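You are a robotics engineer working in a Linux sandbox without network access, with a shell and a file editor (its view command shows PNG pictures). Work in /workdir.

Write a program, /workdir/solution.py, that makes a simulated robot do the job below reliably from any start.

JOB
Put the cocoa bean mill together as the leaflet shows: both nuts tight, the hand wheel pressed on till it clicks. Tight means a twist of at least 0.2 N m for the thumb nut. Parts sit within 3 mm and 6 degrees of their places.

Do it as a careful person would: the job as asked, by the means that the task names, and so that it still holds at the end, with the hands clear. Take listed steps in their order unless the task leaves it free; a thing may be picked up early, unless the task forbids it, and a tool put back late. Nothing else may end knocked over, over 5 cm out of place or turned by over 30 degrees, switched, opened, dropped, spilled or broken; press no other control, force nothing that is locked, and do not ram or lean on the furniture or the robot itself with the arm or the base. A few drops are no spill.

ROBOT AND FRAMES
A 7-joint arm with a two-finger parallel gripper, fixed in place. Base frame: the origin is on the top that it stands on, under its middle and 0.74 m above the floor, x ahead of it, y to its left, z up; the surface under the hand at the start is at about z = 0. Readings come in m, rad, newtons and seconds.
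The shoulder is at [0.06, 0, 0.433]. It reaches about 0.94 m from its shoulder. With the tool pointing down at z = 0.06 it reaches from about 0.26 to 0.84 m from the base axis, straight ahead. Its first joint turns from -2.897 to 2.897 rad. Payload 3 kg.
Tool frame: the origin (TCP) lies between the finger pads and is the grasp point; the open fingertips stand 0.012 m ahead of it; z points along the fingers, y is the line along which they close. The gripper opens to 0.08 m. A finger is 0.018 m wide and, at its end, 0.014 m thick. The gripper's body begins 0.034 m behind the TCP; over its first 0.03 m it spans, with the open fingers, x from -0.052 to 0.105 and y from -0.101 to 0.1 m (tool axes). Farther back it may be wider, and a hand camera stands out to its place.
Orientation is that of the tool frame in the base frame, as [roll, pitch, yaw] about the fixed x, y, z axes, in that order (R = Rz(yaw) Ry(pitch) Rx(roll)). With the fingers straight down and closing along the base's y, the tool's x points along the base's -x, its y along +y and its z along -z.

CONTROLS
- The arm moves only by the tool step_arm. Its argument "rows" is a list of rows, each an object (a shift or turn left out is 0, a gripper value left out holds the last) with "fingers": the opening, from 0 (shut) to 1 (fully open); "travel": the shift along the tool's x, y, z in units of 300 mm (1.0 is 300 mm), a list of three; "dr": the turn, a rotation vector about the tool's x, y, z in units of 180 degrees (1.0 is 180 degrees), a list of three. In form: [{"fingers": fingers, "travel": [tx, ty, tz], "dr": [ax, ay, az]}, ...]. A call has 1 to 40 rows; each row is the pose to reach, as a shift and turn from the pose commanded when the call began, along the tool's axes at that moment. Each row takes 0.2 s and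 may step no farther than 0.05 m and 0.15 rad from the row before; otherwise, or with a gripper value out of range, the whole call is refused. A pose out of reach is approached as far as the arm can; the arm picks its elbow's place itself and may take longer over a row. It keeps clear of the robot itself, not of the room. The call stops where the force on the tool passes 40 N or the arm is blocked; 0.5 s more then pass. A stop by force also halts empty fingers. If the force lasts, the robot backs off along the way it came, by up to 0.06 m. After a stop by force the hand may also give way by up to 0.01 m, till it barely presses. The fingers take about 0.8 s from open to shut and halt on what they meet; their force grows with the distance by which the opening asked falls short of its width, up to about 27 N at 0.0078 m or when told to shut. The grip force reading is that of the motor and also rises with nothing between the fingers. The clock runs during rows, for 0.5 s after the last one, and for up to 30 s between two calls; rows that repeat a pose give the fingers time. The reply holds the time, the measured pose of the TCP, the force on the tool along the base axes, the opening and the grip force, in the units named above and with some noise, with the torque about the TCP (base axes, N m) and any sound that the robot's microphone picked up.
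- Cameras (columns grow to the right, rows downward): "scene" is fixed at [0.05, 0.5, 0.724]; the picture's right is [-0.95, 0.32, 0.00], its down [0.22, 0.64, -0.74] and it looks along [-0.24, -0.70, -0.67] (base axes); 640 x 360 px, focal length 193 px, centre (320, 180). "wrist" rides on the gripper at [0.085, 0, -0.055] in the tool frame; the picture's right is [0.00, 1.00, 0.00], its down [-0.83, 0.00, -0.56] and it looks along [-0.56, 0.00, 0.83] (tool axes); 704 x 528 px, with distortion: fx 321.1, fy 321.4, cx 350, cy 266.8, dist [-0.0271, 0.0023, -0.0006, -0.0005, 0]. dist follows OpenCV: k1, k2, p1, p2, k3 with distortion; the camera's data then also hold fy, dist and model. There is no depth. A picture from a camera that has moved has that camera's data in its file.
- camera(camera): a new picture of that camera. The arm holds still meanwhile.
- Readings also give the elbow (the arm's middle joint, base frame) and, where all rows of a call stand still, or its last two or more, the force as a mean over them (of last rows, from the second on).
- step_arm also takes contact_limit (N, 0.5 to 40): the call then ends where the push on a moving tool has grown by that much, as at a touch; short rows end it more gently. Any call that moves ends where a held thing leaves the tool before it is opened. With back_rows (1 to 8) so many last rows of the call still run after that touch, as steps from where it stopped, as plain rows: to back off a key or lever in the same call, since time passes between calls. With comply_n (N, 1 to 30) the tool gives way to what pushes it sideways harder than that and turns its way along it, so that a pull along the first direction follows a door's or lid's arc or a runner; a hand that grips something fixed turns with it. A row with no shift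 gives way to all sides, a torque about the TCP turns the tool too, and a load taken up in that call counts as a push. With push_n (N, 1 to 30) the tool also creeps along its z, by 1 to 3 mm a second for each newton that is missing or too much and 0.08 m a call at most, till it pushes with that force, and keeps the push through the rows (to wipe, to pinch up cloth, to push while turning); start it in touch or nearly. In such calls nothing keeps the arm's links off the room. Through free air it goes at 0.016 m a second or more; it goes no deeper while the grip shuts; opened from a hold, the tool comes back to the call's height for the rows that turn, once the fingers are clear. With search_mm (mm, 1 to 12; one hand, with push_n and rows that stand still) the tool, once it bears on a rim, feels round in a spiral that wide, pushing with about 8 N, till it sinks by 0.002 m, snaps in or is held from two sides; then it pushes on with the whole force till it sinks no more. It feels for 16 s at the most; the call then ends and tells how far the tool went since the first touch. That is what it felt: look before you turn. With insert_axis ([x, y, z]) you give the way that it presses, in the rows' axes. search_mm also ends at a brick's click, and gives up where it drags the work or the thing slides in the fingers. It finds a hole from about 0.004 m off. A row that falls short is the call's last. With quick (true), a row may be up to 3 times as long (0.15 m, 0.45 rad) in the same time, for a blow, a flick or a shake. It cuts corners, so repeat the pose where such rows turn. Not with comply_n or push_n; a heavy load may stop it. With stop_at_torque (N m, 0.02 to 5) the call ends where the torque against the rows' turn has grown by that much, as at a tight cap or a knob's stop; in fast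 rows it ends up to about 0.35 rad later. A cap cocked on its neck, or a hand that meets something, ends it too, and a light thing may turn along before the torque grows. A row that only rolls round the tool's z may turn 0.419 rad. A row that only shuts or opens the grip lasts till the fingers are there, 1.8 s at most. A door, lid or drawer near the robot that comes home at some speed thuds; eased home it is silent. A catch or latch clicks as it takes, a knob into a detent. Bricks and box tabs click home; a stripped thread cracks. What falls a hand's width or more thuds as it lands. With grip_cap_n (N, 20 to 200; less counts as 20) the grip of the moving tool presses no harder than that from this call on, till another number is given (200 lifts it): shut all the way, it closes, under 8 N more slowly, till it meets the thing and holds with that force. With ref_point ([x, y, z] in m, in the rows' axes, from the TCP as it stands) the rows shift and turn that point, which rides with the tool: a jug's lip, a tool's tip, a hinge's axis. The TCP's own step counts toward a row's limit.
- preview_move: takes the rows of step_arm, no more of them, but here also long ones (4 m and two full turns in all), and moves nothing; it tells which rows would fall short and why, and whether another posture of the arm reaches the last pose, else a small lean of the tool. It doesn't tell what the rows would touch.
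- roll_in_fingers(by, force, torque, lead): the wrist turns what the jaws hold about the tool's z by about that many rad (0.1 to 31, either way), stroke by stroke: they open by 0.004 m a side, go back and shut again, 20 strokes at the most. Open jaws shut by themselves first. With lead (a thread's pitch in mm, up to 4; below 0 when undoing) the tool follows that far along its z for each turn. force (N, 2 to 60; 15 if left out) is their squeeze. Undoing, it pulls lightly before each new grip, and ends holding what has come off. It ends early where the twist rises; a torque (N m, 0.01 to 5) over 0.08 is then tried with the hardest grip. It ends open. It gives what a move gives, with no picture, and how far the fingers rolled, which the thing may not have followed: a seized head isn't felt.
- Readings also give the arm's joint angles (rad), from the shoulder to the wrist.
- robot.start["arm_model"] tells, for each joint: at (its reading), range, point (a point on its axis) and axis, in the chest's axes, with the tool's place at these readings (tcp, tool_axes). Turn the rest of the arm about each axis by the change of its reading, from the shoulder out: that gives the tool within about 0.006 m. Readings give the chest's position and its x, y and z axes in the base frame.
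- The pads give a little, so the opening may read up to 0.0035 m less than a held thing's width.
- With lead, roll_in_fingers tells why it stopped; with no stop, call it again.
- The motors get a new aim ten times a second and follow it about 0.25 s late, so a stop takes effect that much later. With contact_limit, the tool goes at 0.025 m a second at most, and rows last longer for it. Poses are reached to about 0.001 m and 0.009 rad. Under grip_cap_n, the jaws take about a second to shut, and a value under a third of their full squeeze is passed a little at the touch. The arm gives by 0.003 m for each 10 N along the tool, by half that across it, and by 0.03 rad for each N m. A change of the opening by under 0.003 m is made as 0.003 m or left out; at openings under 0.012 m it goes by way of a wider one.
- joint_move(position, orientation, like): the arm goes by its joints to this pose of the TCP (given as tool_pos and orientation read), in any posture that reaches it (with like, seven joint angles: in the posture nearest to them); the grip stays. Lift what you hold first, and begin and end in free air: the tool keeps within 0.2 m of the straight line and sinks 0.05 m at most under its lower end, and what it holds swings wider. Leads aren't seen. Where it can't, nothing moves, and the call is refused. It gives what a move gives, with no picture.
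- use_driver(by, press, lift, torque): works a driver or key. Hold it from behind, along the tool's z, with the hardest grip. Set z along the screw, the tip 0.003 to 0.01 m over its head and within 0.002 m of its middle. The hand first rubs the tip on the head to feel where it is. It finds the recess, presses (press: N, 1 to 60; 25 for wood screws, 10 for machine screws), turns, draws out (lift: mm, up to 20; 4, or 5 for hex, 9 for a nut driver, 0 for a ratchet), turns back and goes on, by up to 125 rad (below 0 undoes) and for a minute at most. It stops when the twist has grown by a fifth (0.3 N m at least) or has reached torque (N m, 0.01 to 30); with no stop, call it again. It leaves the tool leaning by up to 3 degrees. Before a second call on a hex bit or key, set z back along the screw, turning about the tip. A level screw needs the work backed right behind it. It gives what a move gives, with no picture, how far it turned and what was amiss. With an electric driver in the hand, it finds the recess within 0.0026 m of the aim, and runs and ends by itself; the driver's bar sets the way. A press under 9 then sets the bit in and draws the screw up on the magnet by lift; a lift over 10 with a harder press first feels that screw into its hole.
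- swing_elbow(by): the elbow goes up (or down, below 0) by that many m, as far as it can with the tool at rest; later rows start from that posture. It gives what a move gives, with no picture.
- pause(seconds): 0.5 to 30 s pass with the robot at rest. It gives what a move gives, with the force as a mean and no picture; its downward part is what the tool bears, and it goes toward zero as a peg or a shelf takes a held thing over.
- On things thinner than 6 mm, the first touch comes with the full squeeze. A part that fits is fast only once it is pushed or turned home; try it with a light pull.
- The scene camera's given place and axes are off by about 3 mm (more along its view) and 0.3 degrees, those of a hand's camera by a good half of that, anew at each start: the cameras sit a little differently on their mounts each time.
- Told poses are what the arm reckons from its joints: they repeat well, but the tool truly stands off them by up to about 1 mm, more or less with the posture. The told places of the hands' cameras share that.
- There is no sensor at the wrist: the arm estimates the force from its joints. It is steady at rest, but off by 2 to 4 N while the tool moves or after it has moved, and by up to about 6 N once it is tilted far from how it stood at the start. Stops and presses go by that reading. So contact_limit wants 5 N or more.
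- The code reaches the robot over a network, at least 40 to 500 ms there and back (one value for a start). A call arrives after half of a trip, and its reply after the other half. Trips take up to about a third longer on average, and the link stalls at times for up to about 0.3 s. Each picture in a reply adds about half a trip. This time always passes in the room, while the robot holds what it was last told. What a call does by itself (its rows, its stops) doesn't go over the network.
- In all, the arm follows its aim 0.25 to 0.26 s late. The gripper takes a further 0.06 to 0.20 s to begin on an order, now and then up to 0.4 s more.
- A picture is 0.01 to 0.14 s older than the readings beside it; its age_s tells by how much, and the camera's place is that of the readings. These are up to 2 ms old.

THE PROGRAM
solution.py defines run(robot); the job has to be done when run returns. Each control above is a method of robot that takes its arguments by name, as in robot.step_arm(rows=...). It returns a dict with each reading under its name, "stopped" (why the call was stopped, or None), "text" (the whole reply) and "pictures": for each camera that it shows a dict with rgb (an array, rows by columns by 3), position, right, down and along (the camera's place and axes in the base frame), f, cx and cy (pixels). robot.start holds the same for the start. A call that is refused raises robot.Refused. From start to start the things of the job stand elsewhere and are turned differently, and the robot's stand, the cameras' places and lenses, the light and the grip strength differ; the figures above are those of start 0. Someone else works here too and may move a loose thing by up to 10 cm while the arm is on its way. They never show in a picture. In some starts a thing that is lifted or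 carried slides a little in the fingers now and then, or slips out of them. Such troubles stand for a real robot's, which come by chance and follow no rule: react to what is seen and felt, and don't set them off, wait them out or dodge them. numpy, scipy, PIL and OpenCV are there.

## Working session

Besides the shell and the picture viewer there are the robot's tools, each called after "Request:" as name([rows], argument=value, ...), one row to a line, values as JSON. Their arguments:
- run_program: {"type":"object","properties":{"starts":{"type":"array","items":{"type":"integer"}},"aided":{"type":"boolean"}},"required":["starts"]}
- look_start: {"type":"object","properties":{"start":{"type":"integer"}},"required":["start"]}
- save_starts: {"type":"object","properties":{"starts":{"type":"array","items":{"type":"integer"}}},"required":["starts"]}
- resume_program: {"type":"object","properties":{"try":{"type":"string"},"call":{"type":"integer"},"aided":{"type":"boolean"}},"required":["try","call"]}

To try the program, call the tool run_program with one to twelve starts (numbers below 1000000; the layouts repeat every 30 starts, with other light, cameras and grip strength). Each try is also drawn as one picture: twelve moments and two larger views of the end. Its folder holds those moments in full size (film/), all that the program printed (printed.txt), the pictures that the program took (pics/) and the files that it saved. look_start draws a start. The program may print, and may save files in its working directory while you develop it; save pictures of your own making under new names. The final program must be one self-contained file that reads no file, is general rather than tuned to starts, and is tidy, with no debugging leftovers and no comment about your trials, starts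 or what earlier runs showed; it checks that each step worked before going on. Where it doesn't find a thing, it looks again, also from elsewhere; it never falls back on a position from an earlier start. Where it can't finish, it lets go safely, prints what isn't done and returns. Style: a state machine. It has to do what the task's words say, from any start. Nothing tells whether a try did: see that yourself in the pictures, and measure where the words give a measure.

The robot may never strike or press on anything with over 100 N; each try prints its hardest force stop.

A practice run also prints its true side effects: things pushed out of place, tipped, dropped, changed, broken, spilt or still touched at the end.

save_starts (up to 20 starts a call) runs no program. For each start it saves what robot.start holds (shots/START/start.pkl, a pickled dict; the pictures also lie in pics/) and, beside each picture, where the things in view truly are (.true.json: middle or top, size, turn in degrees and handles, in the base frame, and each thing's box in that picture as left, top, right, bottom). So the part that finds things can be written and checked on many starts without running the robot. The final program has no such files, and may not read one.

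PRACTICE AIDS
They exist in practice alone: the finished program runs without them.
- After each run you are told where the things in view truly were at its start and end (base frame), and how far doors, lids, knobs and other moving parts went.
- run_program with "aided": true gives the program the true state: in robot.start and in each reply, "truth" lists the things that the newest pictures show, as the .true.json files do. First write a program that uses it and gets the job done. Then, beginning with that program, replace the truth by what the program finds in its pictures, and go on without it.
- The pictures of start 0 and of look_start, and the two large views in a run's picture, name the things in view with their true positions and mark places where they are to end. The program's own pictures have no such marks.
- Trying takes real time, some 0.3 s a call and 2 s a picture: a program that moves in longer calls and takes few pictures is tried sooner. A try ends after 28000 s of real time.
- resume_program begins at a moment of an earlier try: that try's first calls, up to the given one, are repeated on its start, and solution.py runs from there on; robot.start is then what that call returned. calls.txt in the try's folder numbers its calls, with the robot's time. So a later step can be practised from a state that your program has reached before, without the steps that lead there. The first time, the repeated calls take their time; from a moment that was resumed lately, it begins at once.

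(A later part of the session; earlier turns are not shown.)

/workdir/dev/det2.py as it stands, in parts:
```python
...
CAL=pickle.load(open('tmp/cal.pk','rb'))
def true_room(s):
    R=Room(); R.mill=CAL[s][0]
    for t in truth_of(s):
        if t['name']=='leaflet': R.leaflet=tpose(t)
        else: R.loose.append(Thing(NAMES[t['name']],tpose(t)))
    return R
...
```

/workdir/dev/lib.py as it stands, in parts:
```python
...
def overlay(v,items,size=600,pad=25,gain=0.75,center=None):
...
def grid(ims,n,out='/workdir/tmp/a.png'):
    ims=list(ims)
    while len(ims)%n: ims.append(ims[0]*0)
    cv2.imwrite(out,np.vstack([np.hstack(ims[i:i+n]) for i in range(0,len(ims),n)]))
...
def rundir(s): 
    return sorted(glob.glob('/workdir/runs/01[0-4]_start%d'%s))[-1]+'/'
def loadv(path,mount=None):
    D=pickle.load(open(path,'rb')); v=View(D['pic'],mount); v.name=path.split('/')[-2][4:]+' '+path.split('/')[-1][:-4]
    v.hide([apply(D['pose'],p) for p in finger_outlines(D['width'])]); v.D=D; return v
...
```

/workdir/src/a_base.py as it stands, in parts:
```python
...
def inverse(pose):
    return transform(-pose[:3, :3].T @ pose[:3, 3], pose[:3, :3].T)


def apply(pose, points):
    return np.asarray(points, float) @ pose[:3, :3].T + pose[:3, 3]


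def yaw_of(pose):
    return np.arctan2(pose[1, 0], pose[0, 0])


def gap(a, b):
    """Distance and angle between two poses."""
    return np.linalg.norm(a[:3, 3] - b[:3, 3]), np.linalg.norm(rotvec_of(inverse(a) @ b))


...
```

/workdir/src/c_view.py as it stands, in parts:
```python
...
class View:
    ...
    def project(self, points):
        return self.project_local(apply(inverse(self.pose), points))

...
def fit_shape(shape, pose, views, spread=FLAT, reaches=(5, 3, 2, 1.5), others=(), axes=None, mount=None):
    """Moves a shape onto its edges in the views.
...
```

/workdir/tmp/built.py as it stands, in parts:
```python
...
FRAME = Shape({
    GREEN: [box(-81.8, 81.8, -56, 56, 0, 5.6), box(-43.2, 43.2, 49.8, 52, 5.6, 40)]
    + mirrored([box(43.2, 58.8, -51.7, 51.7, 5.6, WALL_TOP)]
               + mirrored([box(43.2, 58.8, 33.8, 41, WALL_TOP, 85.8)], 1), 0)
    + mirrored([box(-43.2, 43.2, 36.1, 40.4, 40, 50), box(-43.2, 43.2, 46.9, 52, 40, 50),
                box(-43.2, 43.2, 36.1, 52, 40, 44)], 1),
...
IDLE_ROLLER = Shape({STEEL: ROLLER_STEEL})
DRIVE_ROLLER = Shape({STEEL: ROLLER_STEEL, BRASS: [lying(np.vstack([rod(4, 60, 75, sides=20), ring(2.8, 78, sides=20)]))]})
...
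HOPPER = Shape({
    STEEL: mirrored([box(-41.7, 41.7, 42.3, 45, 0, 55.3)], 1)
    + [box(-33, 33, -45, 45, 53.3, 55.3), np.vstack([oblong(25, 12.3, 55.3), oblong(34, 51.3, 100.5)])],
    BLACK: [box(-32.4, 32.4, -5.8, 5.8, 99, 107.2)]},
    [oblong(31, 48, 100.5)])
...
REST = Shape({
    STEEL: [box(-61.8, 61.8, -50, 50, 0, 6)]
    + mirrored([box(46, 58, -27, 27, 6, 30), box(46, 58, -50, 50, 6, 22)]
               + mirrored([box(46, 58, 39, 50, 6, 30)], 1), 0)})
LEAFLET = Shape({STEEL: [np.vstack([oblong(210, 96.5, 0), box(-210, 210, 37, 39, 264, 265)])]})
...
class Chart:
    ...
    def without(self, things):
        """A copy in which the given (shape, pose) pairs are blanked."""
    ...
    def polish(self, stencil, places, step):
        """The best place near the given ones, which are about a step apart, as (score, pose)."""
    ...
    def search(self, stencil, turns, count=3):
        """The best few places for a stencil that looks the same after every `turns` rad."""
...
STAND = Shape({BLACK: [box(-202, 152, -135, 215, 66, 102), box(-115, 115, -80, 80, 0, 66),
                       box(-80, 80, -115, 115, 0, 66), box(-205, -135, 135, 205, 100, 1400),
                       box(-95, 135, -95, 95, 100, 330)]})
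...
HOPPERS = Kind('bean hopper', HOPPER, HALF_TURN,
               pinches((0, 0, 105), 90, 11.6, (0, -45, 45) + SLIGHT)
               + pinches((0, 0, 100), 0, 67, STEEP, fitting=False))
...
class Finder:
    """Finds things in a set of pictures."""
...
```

```bash
cd /workdir && cat src/h_arm.py src/i_kinds.py src/j_room.py
```

```text
# --------------------------------------------------------------------------
# Driving the arm
# --------------------------------------------------------------------------

class Arm:
    """The robot's controls in terms of poses, with its latest readings."""

    ROW_TIME, MOST_ROWS = 0.2, 40

    def __init__(self, robot):
        self.robot = robot
        self.kinematics = Kinematics(robot.start)
        self.mount = np.zeros(6)
        self.note(robot.start)
        self.camera = inverse(self.pose) @ View(robot.start['pictures']['wrist']).told

    def note(self, reply):
        """Takes in a reply; tells whether the call ran to its end."""
        self.pose = transform(reply['tool_pos'], Rotation.from_euler('xyz', reply['orientation']).as_matrix())
        self.q = np.array(reply['joint angles'])
        self.width, self.force = reply['grip_width'], np.array(reply['wrist_force'])
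        self.text = reply.get('text', '')
        return reply.get('stopped') is None

    def send(self, steps, opening=None, **options):
        """Runs steps, given as transforms from the pose at the call's start."""
        rows = [{'travel': (step[:3, 3] / 0.3).tolist(), 'dr': (rotvec_of(step) / np.pi).tolist()} for step in steps]
        if opening is not None:
            for row in rows:
                row['fingers'] = float(np.clip(opening / WIDEST, 0, 1))
        return self.note(self.robot.step_arm(rows=rows, **options))

    def glide(self, *goals, speed=0.15, **options):
        """Moves the tool along straight lines through the goals; tells whether nothing stopped it."""
        path = [self.pose]
        for goal in goals:
            distance, angle = gap(path[-1], goal)
            count = int(max(distance / (speed * self.ROW_TIME), angle / 0.12)) + 1
            path += [blend(path[-1], goal, (i + 1) / count) for i in range(count)]
        for first in range(0, len(path) - 1, self.MOST_ROWS):
            steps = inverse(path[first]) @ np.array(path[first + 1:first + 1 + self.MOST_ROWS])
            if not self.send(steps, **options):
                return False
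        return True

    def swing(self, q):
        """Goes to a posture by the joints; tells whether it got there."""
        goal = self.kinematics.forward(q)[0]
        angles = Rotation.from_matrix(goal[:3, :3]).as_euler('xyz')
        try:
            reply = self.robot.joint_move(position=goal[:3, 3].tolist(), orientation=angles.tolist(), like=q.tolist())
        except self.robot.Refused:
            return False
        return self.note(reply) and gap(self.pose, goal)[0] < 0.01

    def grip(self, opening, **options):
        self.send([np.eye(4)] * 2, opening, **options)

    def rest(self, seconds=0.5):
        self.note(self.robot.pause(seconds=seconds))

    def look(self):
        """A picture from the hand, with the fingers masked out."""
        view = View(self.robot.camera(camera='wrist')['pictures']['wrist'], self.mount)
        self.pose = view.told @ inverse(self.camera)
        view.hide([apply(self.pose, piece) for piece in finger_outlines(self.width)])
        return view


# --------------------------------------------------------------------------
# Planning postures and ways that keep clear of things
# --------------------------------------------------------------------------

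class Planner:
    """Plans for the arm with a given gripper body among given obstacles."""

    WAY_GAP = 0.02

    def __init__(self, arm, body, obstacles):
        self.arm, self.kinematics, self.body, self.obstacles = arm, arm.kinematics, body, obstacles

    def hand_clearance(self, poses):
        return self.obstacles.clearance(self.body, poses)

    def arm_clearance(self, q):
        links = self.kinematics.links(q)[:, ARM_BALLS[:, 0].astype(int)]
        balls = np.einsum('nkab,kb->nka', links[..., :3, :3], ARM_BALLS[:, 1:4] * MM) + links[..., :3, 3]
        gaps = self.obstacles.distances(balls.reshape(-1, 3)).min(1).reshape(len(links), -1) - ARM_BALLS[:, 4] * MM
        return np.minimum(gaps.min(1), Boxes.FAR)

    def clearance(self, q):
        return np.minimum(self.arm_clearance(q), self.hand_clearance(self.kinematics.forward(q)))

    def postures(self, goals, near):
        """The best posture for each goal, and its cost: infinite where no posture keeps the links clear."""
        q, reached = self.kinematics.postures(goals)
        room = np.full(reached.shape, -1.0)
        if reached.any():
            room[reached] = self.arm_clearance(q[reached])
        cost = self.kinematics.awkwardness(q) + 0.03 * np.sum((q - np.reshape(near, (-1, 1, 7))) ** 2, 2)
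        cost = np.where(room > 0, cost + 40 * np.maximum(0, 0.02 - room), np.inf)
        best = np.arange(len(q)), cost.argmin(1)
        return q[best], cost[best]

    def follow(self, q, goals):
        """Carries postures on to nearby goals; tells which get there with the links clear."""
        moved, reached = self.kinematics.solve(np.asarray(goals), q, rounds=14, relax=False)
        return moved, reached & (np.abs(moved - q).max(1) < 1.0) & (self.arm_clearance(moved) > 0)

    def is_open(self, a, b):
        """Whether the joints can go straight from a to b, with room to spare except near the ends."""
        q = np.linspace(a, b, int(np.abs(b - a).max() / 0.03) + 3)
        places = self.kinematics.forward(q)[:, :3, 3]
        room = self.clearance(q)
        start, end = (room[i] - MM + 0.15 * np.linalg.norm(places - places[i], axis=1) for i in (0, -1))
        return bool(np.all(room >= np.minimum(self.WAY_GAP, np.minimum(start, end))))

    def raised(self, q, height):
        """A posture like q with the tool higher, drawn in toward the shoulder where it has to be."""
        pose = self.kinematics.forward(q)[0]
        inward = unit((self.kinematics.shoulder - pose[:3, 3]) * (1, 1, 0))
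        goals = [shift(*(height * (Z_AXIS + share * inward))) @ pose for share in (0, 0.5, -0.5, 1, -1)]
        moved, good = self.follow(np.tile(q, (len(goals), 1)), goals)
        return moved[good.argmax()] if good.any() and height > 0 else q

    def ways(self, goal):
        """Open ways to a posture as lists of postures, the lowest first."""
        start = self.arm.q
        heights = (0, 0.04, 0.09, 0.16, 0.26)
        ups = [q for q in (self.raised(start, h) for h in heights) if self.is_open(start, q)]
        downs = [q for q in (self.raised(goal, h) for h in heights) if self.is_open(q, goal)]
        pairs = sorted(itertools.product(range(len(ups)), range(len(downs))), key=lambda p: (max(p), sum(p)))
        for i, j in pairs:
            if self.is_open(ups[i], downs[j]):
                yield [ups[i], downs[j], goal]
        for i, j in pairs:
            via = (ups[i] + downs[j]) / 2
            via[1:6] = -0.1, 0, 2.1, 0, 1.0
            if self.is_open(ups[i], via) and self.is_open(via, downs[j]):
                yield [ups[i], via, downs[j], goal]

    def legs(self, a, b):
        """Cuts a move into legs over which the tool strays little from a straight line."""
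        places = self.kinematics.forward(np.linspace(a, b, 9))[:, :3, 3]
        stray = np.linalg.norm(places - np.linspace(places[0], places[-1], 9), axis=1).max()
        if stray < 0.14 and places[:, 2].min() > min(places[0, 2], places[-1, 2]) - 0.03:
            return [b] if np.abs(b - a).max() > 0.003 else []
        return self.legs(a, (a + b) / 2) + self.legs((a + b) / 2, b)

    def travel(self, goal):
        """Takes the arm to a posture; tells whether it got there."""
        for attempt in range(3):
            way = next(itertools.islice(self.ways(goal), attempt, None), None)
            if way is None:
                return False
            legs = [q for a, b in zip([self.arm.q] + way, way) for q in self.legs(a, b)]
            if all(self.arm.swing(q) for q in legs):
                return True
        return False

    def visit(self, goals, costs):
        """Goes to the best of several poses; gives its index, or None."""
        goals = np.asarray(goals)
        costs = np.where(self.hand_clearance(goals) > 0.008, costs, np.inf)
        order = [i for i in np.argsort(costs) if np.isfinite(costs[i])]
        for first in range(0, len(order), 40):
            batch = order[first:first + 40]
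            q, cost = self.postures(goals[batch], self.arm.q)
            for i in np.argsort(cost + costs[batch])[:3]:
                if np.isfinite(cost[i]) and self.travel(q[i]):
                    return batch[i]
        return None
# --------------------------------------------------------------------------
# The kinds of parts, how each is held, and the leaflet's steps
# --------------------------------------------------------------------------

class Grasp:
    """The tool's pose in a part's axes. A `fitting` grasp serves for putting the part on the mill."""

    def __init__(self, pose, width, slack, cost, fitting):
        self.pose, self.width, self.opening, self.cost, self.fitting = pose, width, width + 2 * slack, cost, fitting


def pinches(point, closing, width, leans, back=0.0, fitting=True, cost=0.0, lean_cost=0.02):
    """Grasps either side of a point (mm), closing along a level line and leaning about it (degrees).

    A lean above 0 raises the camera. `back` draws the tool back from the point along its own axis.
    """
    upright = shift(*np.multiply(point, MM)) @ turn(Z_AXIS, np.radians(closing + 90)) @ turn(X_AXIS, np.pi)
    return [Grasp(upright @ turn(Y_AXIS, np.radians(lean)) @ shift(z=-back * MM), width * MM, slack * MM,
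                  cost + extra + lean_cost * abs(lean), fitting)
            for lean in leans for slack, extra in ((6, 0.0), (3, 0.6))]


def about(axis, count):
    return [turn(axis, 2 * np.pi * i / count) for i in range(count)]


class Kind:
    """`twins` are the turns that leave a part as it looks, `axis` is the one about which it is round."""

    def __init__(self, name, shape, twins, grasps=(), axis=None):
        self.name, self.shape, self.twins, self.grasps, self.axis = name, shape, np.array(twins), grasps, axis

    def stencil(self):
        return Stencil(self.shape, shift(z=-self.shape.low[2]))

    @property
    def turns(self):
        """The least turn about the vertical after which it looks the same."""
        upright = sum(twin[2, 2] > 0.999 for twin in self.twins)
        return 0.0 if upright > 4 else 2 * np.pi / upright

    def nearest_twin(self, goal, pose):
        """The pose nearest to `pose` in which the part looks as it does at `goal`."""
        twins = goal @ self.twins
        best = twins[np.argmax(np.einsum('nab,ab->n', twins[:, :3, :3], pose[:3, :3]))]
        if self.axis is not None:
            best = best @ turn(self.axis, rotvec_of(inverse(best) @ pose) @ self.axis)
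        return best


SLIGHT = (-10, 10, -20, 20, -30, 30)
STEEP = SLIGHT + (0, -45, 45, -60, 60)
HALF_TURN = about(Z_AXIS, 2)

BLOCKS = Kind('bearing block', BLOCK, HALF_TURN,
              pinches((0, 0, 18), 0, 16, (0,) + SLIGHT)
              + pinches((0, 0, 18), 0, 16, (-45, 45), fitting=False)
              + pinches((0, 0, 17.5), 90, 66, STEEP, fitting=False))
BARS = Kind('clamp bar', BAR, HALF_TURN,
            pinches((0, 0, 15), 0, 16, (0,)) + pinches((0, 0, 17.2), 0, 16, SLIGHT, cost=0.3)
            + pinches((0, 0, 17.2), 0, 16, (-45, 45), fitting=False)
            + pinches((0, 0, 17.2), 90, 66, STEEP, fitting=False))
NUTS = Kind('thumb nut', NUT, about(Z_AXIS, 24),
            pinches((0, 0, 16.5), 0, 26.6, (0,)) + pinches((0, 0, 9), 0, 26.6, STEEP, back=10, fitting=False), Z_AXIS)
DRIVE = Kind('drive roller', DRIVE_ROLLER, about(X_AXIS, 36),
             pinches((0, 0, 0), 0, 49.6, (0,), back=21.5) + pinches((0, 0, 0), 180, 49.6, (0,), back=21.5), X_AXIS)
IDLE = Kind('idle roller', IDLE_ROLLER, [a @ b for a in about(X_AXIS, 36) for b in HALF_TURN],
            pinches((0, 0, 0), 0, 49.6, (0,), back=21.5), X_AXIS)
WHEELS = Kind('hand wheel', WHEEL, about(Z_AXIS, 24),
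              pinches((0, 0, 22.5), 0, 57.4, (0, -15, -25, 15, 30, 45), lean_cost=0.0), Z_AXIS)
HOPPERS = Kind('bean hopper', HOPPER, HALF_TURN,
               pinches((0, 0, 105), 90, 11.6, (0, -45, 45) + SLIGHT)
               + pinches((0, 0, 100), 0, 67, STEEP, fitting=False))
PANS = Kind('nib pan', PAN, [np.eye(4)],
            pinches((0, -62.5, 19.5), 180, 17.2, (0, -12, -24), lean_cost=0.0)
            + pinches((0, -62.5, 19.5), 0, 17.2, (0, 15, 30, 45), fitting=False))
RESTS = Kind('roller rest', REST, HALF_TURN)
MILLS = Kind('frame', FRAME, HALF_TURN)


class Step:
    """A part and its seat in the mill's axes (mm). It goes in against `way`, and first meets the mill `entry` out."""

    def __init__(self, name, kind, seat, way, entry, rot=None):
        self.name, self.kind, self.way, self.entry = name, kind, way, entry * MM
        self.seat = transform(np.multiply(seat, MM), rot)
        self.thing, self.tries = None, 0


def leaflet_steps():
    def on_studs(name, kind, level):
        return [Step('%s %s' % (side, name), kind, (x, 0, level), Z_AXIS, STUD_TOP - level)
                for side, x in (('left', -STUD_X), ('right', STUD_X))]

    return (on_studs('bearing block', BLOCKS, WALL_TOP)
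            + [Step('drive roller', DRIVE, (0, -ROLLER_Y, ROLLER_Z), Z_AXIS, 12),
               Step('idle roller', IDLE, (0, ROLLER_Y, ROLLER_Z), Z_AXIS, 12)]
            + on_studs('clamp bar', BARS, WALL_TOP + 18) + on_studs('thumb nut', NUTS, WALL_TOP + 30)
            + [Step('hand wheel', WHEELS, (64, -ROLLER_Y, ROLLER_Z), X_AXIS, 17, rotation(Y_AXIS * np.pi / 2)),
               Step('bean hopper', HOPPERS, (0, 0, 44), Z_AXIS, 43),
               Step('nib pan', PANS, (0, 1, 5.6), -Y_AXIS, 106)])


# --------------------------------------------------------------------------
# What is known of the table
# --------------------------------------------------------------------------

TABLE = Boxes.around([box(-3000, 3000, -3000, 3000, -300, 0)])

# Until the leaflet is found, nothing goes below its top.
UNKNOWN_TABLE = Boxes.around([box(-3000, 3000, -3000, 3000, -300, 268)])

# The hand keeps off the back of the table and the walls round it (the mill's axes).
OUT_OF_BOUNDS = Boxes.around([box(-2000, 2000, 235, 440, 0, 90), box(-2000, 2000, 440, 900, 0, 2000),
                              box(725, 1200, -2000, 2000, 0, 2000)])
LEAFLET_BOXES = Boxes.joined([
    Boxes.around([box(-213, 213, 0, 80, 0, 300)]).moved(shift(y=-0.0985) @ turn(X_AXIS, -0.47)),
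    Boxes.around([box(-213, 213, 15, 100, 0, 268), box(-213, 213, -30, 15, 0, 120)])])

# The slots of the roller rest, in its axes.
REST_SLOTS = [turn(Z_AXIS, yaw) @ shift(0, y, 0.027) for yaw in (0, np.pi) for y in (-0.032, 0.032)]


class Thing:
    def __init__(self, kind, pose):
        self.kind, self.pose = kind, pose


class Room:
    """The mill's frame, the leaflet, the parts that are on the mill and the things that lie loose."""

    def __init__(self):
        self.mill = self.leaflet = None
        self.fitted, self.loose = [], []

    def mill_solids(self, without=None):
        return [(FRAME, self.mill)] + [(t.kind.shape, t.pose) for t in self.fitted if t is not without]

    def solids(self, without=None):
        """All that can hide things in a picture, as (shape, pose)."""
        return (self.mill_solids(without) + [(t.kind.shape, t.pose) for t in self.loose if t is not without]
                + [(STAND, np.eye(4)), (LEAFLET, self.leaflet)])

    def obstacles(self, without=None, table=True, mill=True):
        if self.leaflet is None:
            return Boxes.joined([STAND.boxes, UNKNOWN_TABLE])
        solids = [(t.kind.shape, t.pose) for t in self.loose if t is not without]
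        solids += self.mill_solids(without) if mill else []
        return Boxes.joined([STAND.boxes, OUT_OF_BOUNDS.moved(self.mill), LEAFLET_BOXES.moved(self.leaflet)]
                            + [shape.boxes.moved(pose) for shape, pose in solids] + [TABLE] * table)


class Finder:
    """Finds things in a set of pictures."""

    LEAFLET_FOOT = shift(y=0.0965)

    def __init__(self, views):
        self.views, self.charts = views, [Chart(view) for view in views]

    def find(self, kind, known, count=1, least=0.72):
        """Up to `count` poses of a kind of thing, apart from what is known, the best first."""
        matches = [match for chart in self.charts
                   for match in chart.without(known).search(kind.stencil, kind.turns, count + 1)]
        poses = []
        for score, pose in sorted(matches, key=lambda match: -match[0]):
            fresh = all(gap(pose, other)[0] > 0.018 for other in poses)
            if score > least and fresh and len(poses) < count:
                fit = fit_shape(kind.shape, pose, self.views, reaches=(3, 2, 2), others=known)
                if fit.score > 0.3:
                    poses.append(fit.pose)
        return poses

    def leaflet(self, mill):
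        """The leaflet, which faces one of the mill's long sides, or None."""
        stencil = Stencil(LEAFLET, self.LEAFLET_FOOT, keep=lambda points: points[:, 1] < 0.03)
        grid = itertools.product((0, np.pi), np.arange(-0.2, 0.2, 0.02), np.arange(0.13, 0.31, 0.012),
                                 np.arange(-0.3, 0.3, 0.05))
        poses = [mill @ turn(Z_AXIS, side) @ flat_pose(x, y, yaw) for side, x, y, yaw in grid]
        places = np.array([(pose[0, 3], pose[1, 3], yaw_of(pose)) for pose in poses])
        known = [(FRAME, mill), (STAND, np.eye(4))]
        score, pose = max((chart.without(known).polish(stencil, places, 0.02) for chart in self.charts),
                          key=lambda match: match[0])
        return pose if score > 0.7 else None

    def roller_on_rest(self, kind, rest, known):
        """A roller in one of the rest's slots, or None."""
        stencil = Stencil(kind.shape, shift(z=0.027), ringed=False)
        slots = [rest @ slot for slot in REST_SLOTS]
        slots = [slot for slot in slots if all(gap(slot, pose)[0] > 0.02 for _, pose in known)]
        matches = [chart.polish(stencil, np.array([(slot[0, 3], slot[1, 3], yaw_of(slot))]), 0.004)
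                   for slot in slots for chart in self.charts]
        for score, pose in sorted(matches, key=lambda match: -match[0])[:1]:
            fit = fit_shape(kind.shape, pose, self.views, reaches=(3, 2, 2), others=[(REST, rest)] + known)
            if score > 0.6 and fit.score > 0.35:
                return fit.pose
        return None


def opens_to_front(mill, views):
    """Whether the frame's closed side is at the back, judged where only that wall can make the picture green."""
    votes = 0.0
    wall = np.stack(np.meshgrid(np.linspace(-0.036, 0.036, 9), [0.051], np.linspace(0.009, 0.037, 12)), -1)
    wall = wall.reshape(-1, 3)
    for view in views:
        green = np.ascontiguousarray(colour_shares(view)[..., GREEN])
        for sign, pose in ((1, mill), (-1, mill @ turn(Z_AXIS, np.pi))):
            back = inverse(pose @ turn(Z_AXIS, np.pi))
            points, eye = apply(pose, wall), apply(back, view.eye)
            clear = np.isinf(FRAME.cast(eye, apply(back, points) - eye)[0]) & view.shows(view.project(points))
            if clear.any():
                votes += sign * np.sum(view.sample(view.project(points[clear]), green) - 0.5)
    return votes > 0
```

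```bash
cd /workdir && cat dev/lib.py dev/det2.py dev/exp3.py
```

```text
import glob, pickle, json, os, sys
_src=''.join(open(f).read() for f in sorted(glob.glob('/workdir/src/*.py')))
open('/workdir/tmp/built.py','w').write(_src)
exec(compile(_src,'/workdir/tmp/built.py','exec'))
np.set_printoptions(suppress=True,precision=4,linewidth=170)
def load(path,mount=None):
    v=View(pickle.load(open(path+'.pkl','rb'))['pic'],mount); v.name=path.split('/')[-1]; return v
def fingers_mask(v):
    m=np.ones((528,704),np.uint8)
    cv2.fillPoly(m,[np.array([[0,528],[0,470],[160,345],[228,345],[242,400],[220,445],[150,528]]),np.array([[704,528],[704,470],[540,345],[472,345],[458,400],[480,445],[550,528]]),np.array([[0,505],[704,505],[704,528],[0,528]])],0)
    v.free=m>0
def overlay(v,items,size=600,pad=25,gain=0.75,center=None):
    E=[]
    for sh,T in items:
        e=Edges(sh,T,v,[o for o in items if o[0] is not sh or o[1] is not T],step=1.5); e.place(T); E.append(e.pixels)
    P=np.vstack(E)
    if len(P)==0: P=np.array([[0,0],[704,528.]])
    Q=E[0] if len(E[0]) else P
    c=(Q.min(0)+Q.max(0))/2; h=(Q.max(0)-Q.min(0)).max()/2+pad; s=size/(2*h)
    M=np.array([[s,0,size/2-s*c[0]],[0,s,size/2-s*c[1]]])
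    im=cv2.warpAffine((255*(v.rgb[...,::-1]/255.)**gain).astype(np.uint8),M,(size,size),flags=cv2.INTER_CUBIC)
    for p in P@M[:,:2].T+M[:,2]: cv2.circle(im,(int(p[0]*16),int(p[1]*16)),12,(255,0,255),-1,cv2.LINE_AA,4)
    cv2.putText(im,getattr(v,'name',''),(3,14),0,0.5,(0,255,255),1)
    return im
def grid(ims,n,out='/workdir/tmp/a.png'):
    ims=list(ims)
    while len(ims)%n: ims.append(ims[0]*0)
    cv2.imwrite(out,np.vstack([np.hstack(ims[i:i+n]) for i in range(0,len(ims),n)]))
def dimfit(build,dims,free,T,views,mount=None,fitmount=False,posefree=(0,1,5),reaches=(5,4,3,2,2,1.5,1.5),others=(),verbose=True):
    """build(dims)->(solids,lines)"""
    mount=np.zeros(6) if mount is None else mount.copy(); dims=dict(dims)
    for reach in reaches:
        for v in views: v.remount(mount)
        sh=Shape(*build(dims)); E=[Edges(sh,T,v,others) for v in views]; E=[e for e in E if len(e.points)]
        for e in E: e.measure(T,reach)
        def res(x):
            d=dict(dims); 
            for k,dx in zip(free,x[12:]): d[k]+=dx*1000
            so,li=build(d); C=np.vstack(list(so)+list(li))*MM; out=[]
            for e in E:
                e.points=C[e.ends[:,0]]+e.share[:,None]*(C[e.ends[:,1]]-C[e.ends[:,0]])
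                out.append(e.misses(inverse(e.view.told@twist(mount+x[6:12]))@T@twist(x[:6])))
            return np.concatenate(out)
        n=12+len(free); act=list(posefree)+(list(range(6,12)) if fitmount else [])+list(range(12,n))
        x=np.zeros(n); r0=res(x); J=np.stack([(res(np.eye(n)[i]*1e-5)-r0)/1e-5 for i in act],1)
        st=np.concatenate([e.strength for e in E]); dx=np.zeros(len(act))
        for it in range(8):
            r=r0+J@dx; w=st/(1+(r/(reach*0.25))**2)**2
            H=J.T@(J*w[:,None])+np.eye(len(act))*2e5*np.array([1 if (i<3 or 6<=i<9 or i>=12) else 0.002 for i in act])
            dx=-np.linalg.solve(H,J.T@(w*r0))
        x[act]=dx; T=T@twist(x[:6]); mount+=x[6:12]
        for k,d in zip(free,x[12:]): dims[k]+=d*1000
    for v in views: v.remount(mount)
    if verbose: print('inl %.2f rms %.2f'%(np.mean((abs(r)<0.7)*st),np.sqrt(np.sum(w*r*r)/w.sum())),'pose',T[:3,3],np.degrees(rotvec_of(T)),'mount',mount[:3]*1000,np.degrees(mount[3:]),{k:round(float(dims[k]),2) for k in free})
    return dims,T,mount
def rundir(s): 
    return sorted(glob.glob('/workdir/runs/01[0-4]_start%d'%s))[-1]+'/'
def loadv(path,mount=None):
    D=pickle.load(open(path,'rb')); v=View(D['pic'],mount); v.name=path.split('/')[-2][4:]+' '+path.split('/')[-1][:-4]
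    v.hide([apply(D['pose'],p) for p in finger_outlines(D['width'])]); v.D=D; return v
def truth_of(s):
    T={}
    lists=[pickle.load(open(f,'rb'))['truth'] for f in glob.glob(rundir(s)+'[sc]?.pkl')]+[json.load(open(f))['things'] for f in glob.glob('/workdir/shots/%d/pics/*.true.json'%s)]
    for L in lists:
        for t in L: T[(t['name'],round(t['centre'][0],2),round(t['centre'][1],2))]=t
    return list(T.values())
from lib import *
import time
NAMES={'roller rest':RESTS,'bean hopper':HOPPERS,'nib pan':PANS,'hand wheel':WHEELS,'brass bearing block':BLOCKS,'clamp bar':BARS,'thumb nut':NUTS,'drive roller':DRIVE,'idle roller':IDLE}
def tpose(t):
    y=np.radians(t['yaw']); n=t['name']
    if 'roller' in n and n!='roller rest': return flat_pose(*t['centre'][:2],y+np.pi/2,0.027)@shift(x=-0.009*(n=='drive roller'))
    return flat_pose(*t['centre'][:2],y)@shift(y=0.011 if n=='nib pan' else 0)
CAL=pickle.load(open('tmp/cal.pk','rb'))
def true_room(s):
    R=Room(); R.mill=CAL[s][0]
    for t in truth_of(s):
        if t['name']=='leaflet': R.leaflet=tpose(t)
        else: R.loose.append(Thing(NAMES[t['name']],tpose(t)))
    return R
if __name__=='__main__':
  for s in map(int,sys.argv[1:]):
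    R=true_room(s); t0=time.time(); V=[loadv(f,CAL[s][1]) for f in sorted(glob.glob(rundir(s)+'s?.pkl'))]
    C=[loadv(f,CAL[s][1]) for f in sorted(glob.glob(rundir(s)+'c?.pkl'))]
    L=Finder(V[:1]).leaflet(R.mill); out=['L none' if L is None else 'L %d/%d'%(gap(L,R.leaflet)[0]*1000,np.degrees(gap(L,R.leaflet)[1])),'front %d%d'%(opens_to_front(R.mill,C),opens_to_front(R.mill@turn(Z_AXIS,np.pi),C))]
    F=Finder(V); known=[(FRAME,R.mill),(STAND,np.eye(4)),(LEAFLET,R.leaflet)]
    def rep(kind,P):
        tp=[t.pose for t in R.loose if t.kind is kind]
        e=[min([(gap(kind.nearest_twin(t,p),p)) for p in P]+[(9,9)]) for t in tp]
        out.append(kind.name.split()[-1][:4]+' '+','.join('%.0f/%.0f'%(a*1000,np.degrees(b)) if a<9 else 'MISS' for a,b in e))
    for kind,n in ((RESTS,1),(HOPPERS,1),(PANS,1),(WHEELS,1),(BLOCKS,2),(BARS,2),(NUTS,2)):
        P=F.find(kind,known,n); rep(kind,P); known+=[(kind.shape,p) for p in P]
        if kind is RESTS and P:
            kn=[]
            for k in (DRIVE,IDLE):
                p=F.roller_on_rest(k,P[0],kn); rep(k,[] if p is None else [p])
                if p is not None: kn.append((k.shape,p))
            known+=kn
    print(s,'%.0fs'%(time.time()-t0),' '.join(out),flush=True)
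import pickle
GAZE = turn(X_AXIS, 0.25)
TABLE = Boxes.around([box(-2000, 2000, -2000, 2000, -200, 0)])
def viewpoint(arm,target,distance,tilt,azimuth,roll):
    lean=turn((-np.sin(azimuth),np.cos(azimuth),0),tilt)
    return shift(*target)@lean@turn(Z_AXIS,roll)@shift(z=distance)@turn(X_AXIS,np.pi)@inverse(arm.camera@GAZE)
def look_at(arm,obst,target,distance,yaw):
    goals=[];costs=[]
    for tilt in (0,0.25,0.5):
        for az in (np.arange(8)*np.pi/4 if tilt else [0]):
            for roll in np.arange(12)*np.pi/6:
                goals.append(viewpoint(arm,target,distance,tilt,az,yaw+roll)); costs.append(3*tilt+1.5*abs(np.sin(roll)))
    i=Planner(arm,gripper(0.08),obst).visit(goals,np.array(costs))
    if i is None: print('no view',target)
    return i is not None
def run(robot):
    import time
    arm=Arm(robot); n=[0]
    cam=robot.camera
    class R:
        Refused=robot.Refused
        def __getattr__(s,k): return getattr(robot,k)
        def camera(s,camera):
            r=cam(camera=camera); s.last=r; return r
    arm.robot=R()
    def look(name):
        v=arm.look(); r=arm.robot.last
        pickle.dump({'pic':dict(r['pictures']['wrist']),'truth':r.get('truth'),'pose':arm.pose,'width':arm.width,'q':arm.q},open(name+'.pkl','wb')); return v
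    high=Boxes.joined([STAND,Boxes.around([box(-2000,2000,-2000,2000,-200,268)])])
    v=View(robot.start['pictures']['wrist']); v.hide([apply(arm.pose,p) for p in finger_outlines(arm.width)])
    fit=find_frame(v); home=arm.pose.copy(); home[2,3]=max(home[2,3],0.36); k=0
    for yaw in (np.pi/2,-np.pi/2,np.pi):
        if fit is not None and fit.score>0.42: break
        if Planner(arm,gripper(0.08),high).visit([home@turn(Z_AXIS,yaw)],np.zeros(1)) is not None:
            fit=find_frame(look('round%d'%k)); k+=1

    look_at(arm,high,fit.pose[:3,3],0.5,yaw_of(fit.pose)); v=look('s0')
    fit=find_frame(v); F=fit.pose
    L=[t for t in robot.start['truth']+arm.robot.last['truth'] if t['name'] in('leaflet','roller rest')][0]
    if apply(inverse(F),L['centre'])@((0,1,0) if L['name']=='leaflet' else (-1,0,0))<0: F=F@turn(Z_AXIS,np.pi)
    walls=Boxes.around([box(-2000,2000,430,900,0,2000),box(720,1200,-2000,2000,0,2000)]).moved(F)
    for k,x in enumerate((-0.3,0.3)):
        if look_at(arm,Boxes.joined([high,walls]),apply(F,(x,-0.04,0)),0.48,yaw_of(F)): look('s%d'%(k+1))
    low=Boxes.joined([STAND,walls,Boxes.around([box(-2000,2000,-2000,2000,-200,112)]),Boxes.around([box(-350,300,190,430,0,150),box(-350,300,260,430,0,268)]).moved(F)])
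    for k in range(4):
        yaw=np.radians(45+90*k); goals=[F@turn(Z_AXIS,yaw+d)@shift(r,0,z)@turn(X_AXIS,np.pi) for d in (0,-0.4,0.4) for r,z in ((0.06,0.16),(0.02,0.16),(0.04,0.21))]
        i=Planner(arm,gripper(0.08),low).visit(goals,np.arange(len(goals))*0.3)
        if i is None: print('no cal',k)
        if i is not None: arm.rest(); look('c%d'%k)
    pickle.dump(F,open('frame.pkl','wb'))
```

View /workdir/start0/pics/000_wrist.png

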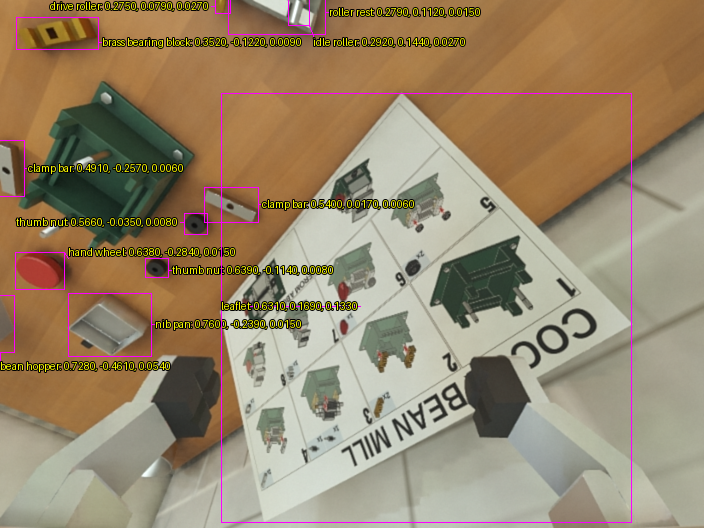

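```bash
cd /workdir && export OMP_NUM_THREADS=1 OPENBLAS_NUM_THREADS=1 && cat > dev/det3.py <<'EOF'
from det2 import *
ims=[]
for s in map(int,sys.argv[1:]):
    R=true_room(s); V=[loadv(f,CAL[s][1]) for f in sorted(glob.glob(rundir(s)+'s?.pkl'))]
    F=Finder(V); known=[(FRAME,R.mill),(STAND,np.eye(4)),(LEAFLET,R.leaflet)]
    T=[t for t in R.loose if t.kind is HOPPERS][0].pose
    out=[]
    for c in F.charts:
        m=c.without(known).search(HOPPERS.stencil,np.pi,2)
        out.append([(round(float(a),2),int(gap(p,T)[0]*1000)) for a,p in m]+['true %.2f'%c.without(known).polish(HOPPERS.stencil,np.array([[T[0,3],T[1,3],yaw_of(T)]]),0.005)[0]])
    fit=fit_shape(HOPPER,T,V,reaches=(3,2,2),others=known)
    print(s,out,round(fit.score,2),apply(inverse(R.mill),T[:3,3]))
    v=min(V,key=lambda v:np.linalg.norm(v.project(T[:3,3])-(352,264)))
    ims.append(overlay(v,[(HOPPER,fit.pose)],size=330))
grid(ims,4)
EOF
python3 dev/det3.py 2 8 14 16 17 23 24 25
```

```text
2 [[(0.65, 25), (0.62, 588), 'true 0.58'], [(0.56, 711), (0.53, 744), 'true 0.00'], [(0.66, 319), (0.62, 326), 'true 0.89']] 0.71 [ 0.4132 -0.0364  0.    ]
8 [[(0.62, 762), (0.64, 100), 'true 0.31'], [(0.6, 989), (0.6, 942), 'true 0.00'], [(0.62, 304), (0.66, 454), 'true 0.85']] 0.8 [ 0.4666 -0.0329  0.    ]
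14 [[(0.73, 187), (0.72, 189), 'true 0.80'], [(0.61, 435), (0.61, 435), 'true 0.33'], [(0.62, 611), (0.59, 518), 'true 0.81']] 0.72 [ 0.1944 -0.1895  0.    ]
16 [[(0.68, 235), (0.59, 413), 'true 0.22'], [(0.59, 700), (0.59, 756), 'true 0.24'], [(0.68, 323), (0.59, 591), 'true 0.67']] 0.67 [ 0.0926 -0.2385  0.    ]
17 [[(0.56, 493), (0.61, 44), 'true 0.66'], [(0.59, 943), (0.59, 945), 'true 0.00'], [(0.67, 284), (0.62, 287), 'true 0.90']] 0.8 [ 0.3928 -0.0747  0.    ]
23 [[(0.63, 255), (0.6, 507), 'true 0.56'], [(0.57, 921), (0.59, 464), 'true 0.18'], [(0.64, 580), (0.62, 452), 'true 0.85']] 0.69 [ 0.2377 -0.1918  0.    ]
24 [[(0.72, 451), (0.65, 478), 'true 0.86'], [(0.6, 807), (0.6, 768), 'true 0.01'], [(0.68, 409), (0.64, 402), 'true 0.85']] 0.86 [0.3099 0.0449 0.    ]
25 [[(0.6, 64), (0.56, 631), 'true 0.37'], [(0.58, 948), (0.58, 859), 'true 0.00'], [(0.61, 426), (0.6, 393), 'true 0.84']] 0.66 [ 0.416  -0.1597  0.    ]
```

```bash
cd /workdir && export OMP_NUM_THREADS=1 OPENBLAS_NUM_THREADS=1 && cat > dev/det4.py <<'EOF'
from det2 import *
ims=[]
for s in map(int,sys.argv[1:]):
    R=true_room(s); V=[loadv(f,CAL[s][1]) for f in sorted(glob.glob(rundir(s)+'s?.pkl'))]
    T={t.kind.name:t.pose for t in R.loose}
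    print(s,[ (np.round((inverse(T['roller rest'])@T[k])[:3,3]*1000,1), round(np.degrees(yaw_of(inverse(T['roller rest'])@T[k])))) for k in ('drive roller','idle roller')])
    v=min(V,key=lambda v:np.linalg.norm(v.project(T['roller rest'][:3,3])-(352,264)))
    ims.append(overlay(v,[(REST,T['roller rest']),(DRIVE_ROLLER,T['drive roller']),(IDLE_ROLLER,T['idle roller'])],size=400))
grid(ims[:6],3)
EOF
python3 dev/det4.py 9 15 25 26 0 1 2 3 4 5 6 7 8 10 11 12
```

```text
9 [(array([ -0.1, -32.4,  27. ]), 0), (array([ 0.6, 33. , 27. ]), 0)]
15 [(array([  0. , -31.9,  27. ]), 0), (array([ 0.1, 33.2, 27. ]), 0)]
25 [(array([ -0. , -31.8,  27. ]), 0), (array([-0.2, 34. , 27. ]), 0)]
26 [(array([  0.1, -31.8,  27. ]), 0), (array([ 0.2, 33.4, 27. ]), 0)]
0 [(array([  0.2, -31.9,  27. ]), 0), (array([-0.5, 34.5, 27. ]), 0)]
1 [(array([ -0.1, -32.2,  27. ]), 0), (array([ 0.2, 34. , 27. ]), 0)]
2 [(array([  0.3, -31.5,  27. ]), 0), (array([ 0.3, 34.4, 27. ]), 0)]
3 [(array([  1., -32.,  27.]), 0), (array([-0.2, 34.2, 27. ]), 0)]
4 [(array([ -0.4, -32.1,  27. ]), 0), (array([-0.8, 34.2, 27. ]), 0)]
5 [(array([ -0.1, -32.4,  27. ]), 0), (array([ 0.8, 33.9, 27. ]), 0)]
6 [(array([ -0.3, -32.1,  27. ]), 0), (array([ 0.1, 34.5, 27. ]), 0)]
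7 [(array([ -0.2, -32.7,  27. ]), 0), (array([-0.7, 33.3, 27. ]), 0)]
8 [(array([ -0.2, -32.1,  27. ]), 0), (array([-0.4, 33.6, 27. ]), 0)]
10 [(array([  0.1, -31.8,  27. ]), 0), (array([ 0.2, 33.3, 27. ]), 0)]
11 [(array([ -0.5, -32.2,  27. ]), 0), (array([-0.3, 34.8, 27. ]), 0)]
12 [(array([  0.2, -31.9,  27. ]), 0), (array([ 0.8, 34. , 27. ]), 0)]
```

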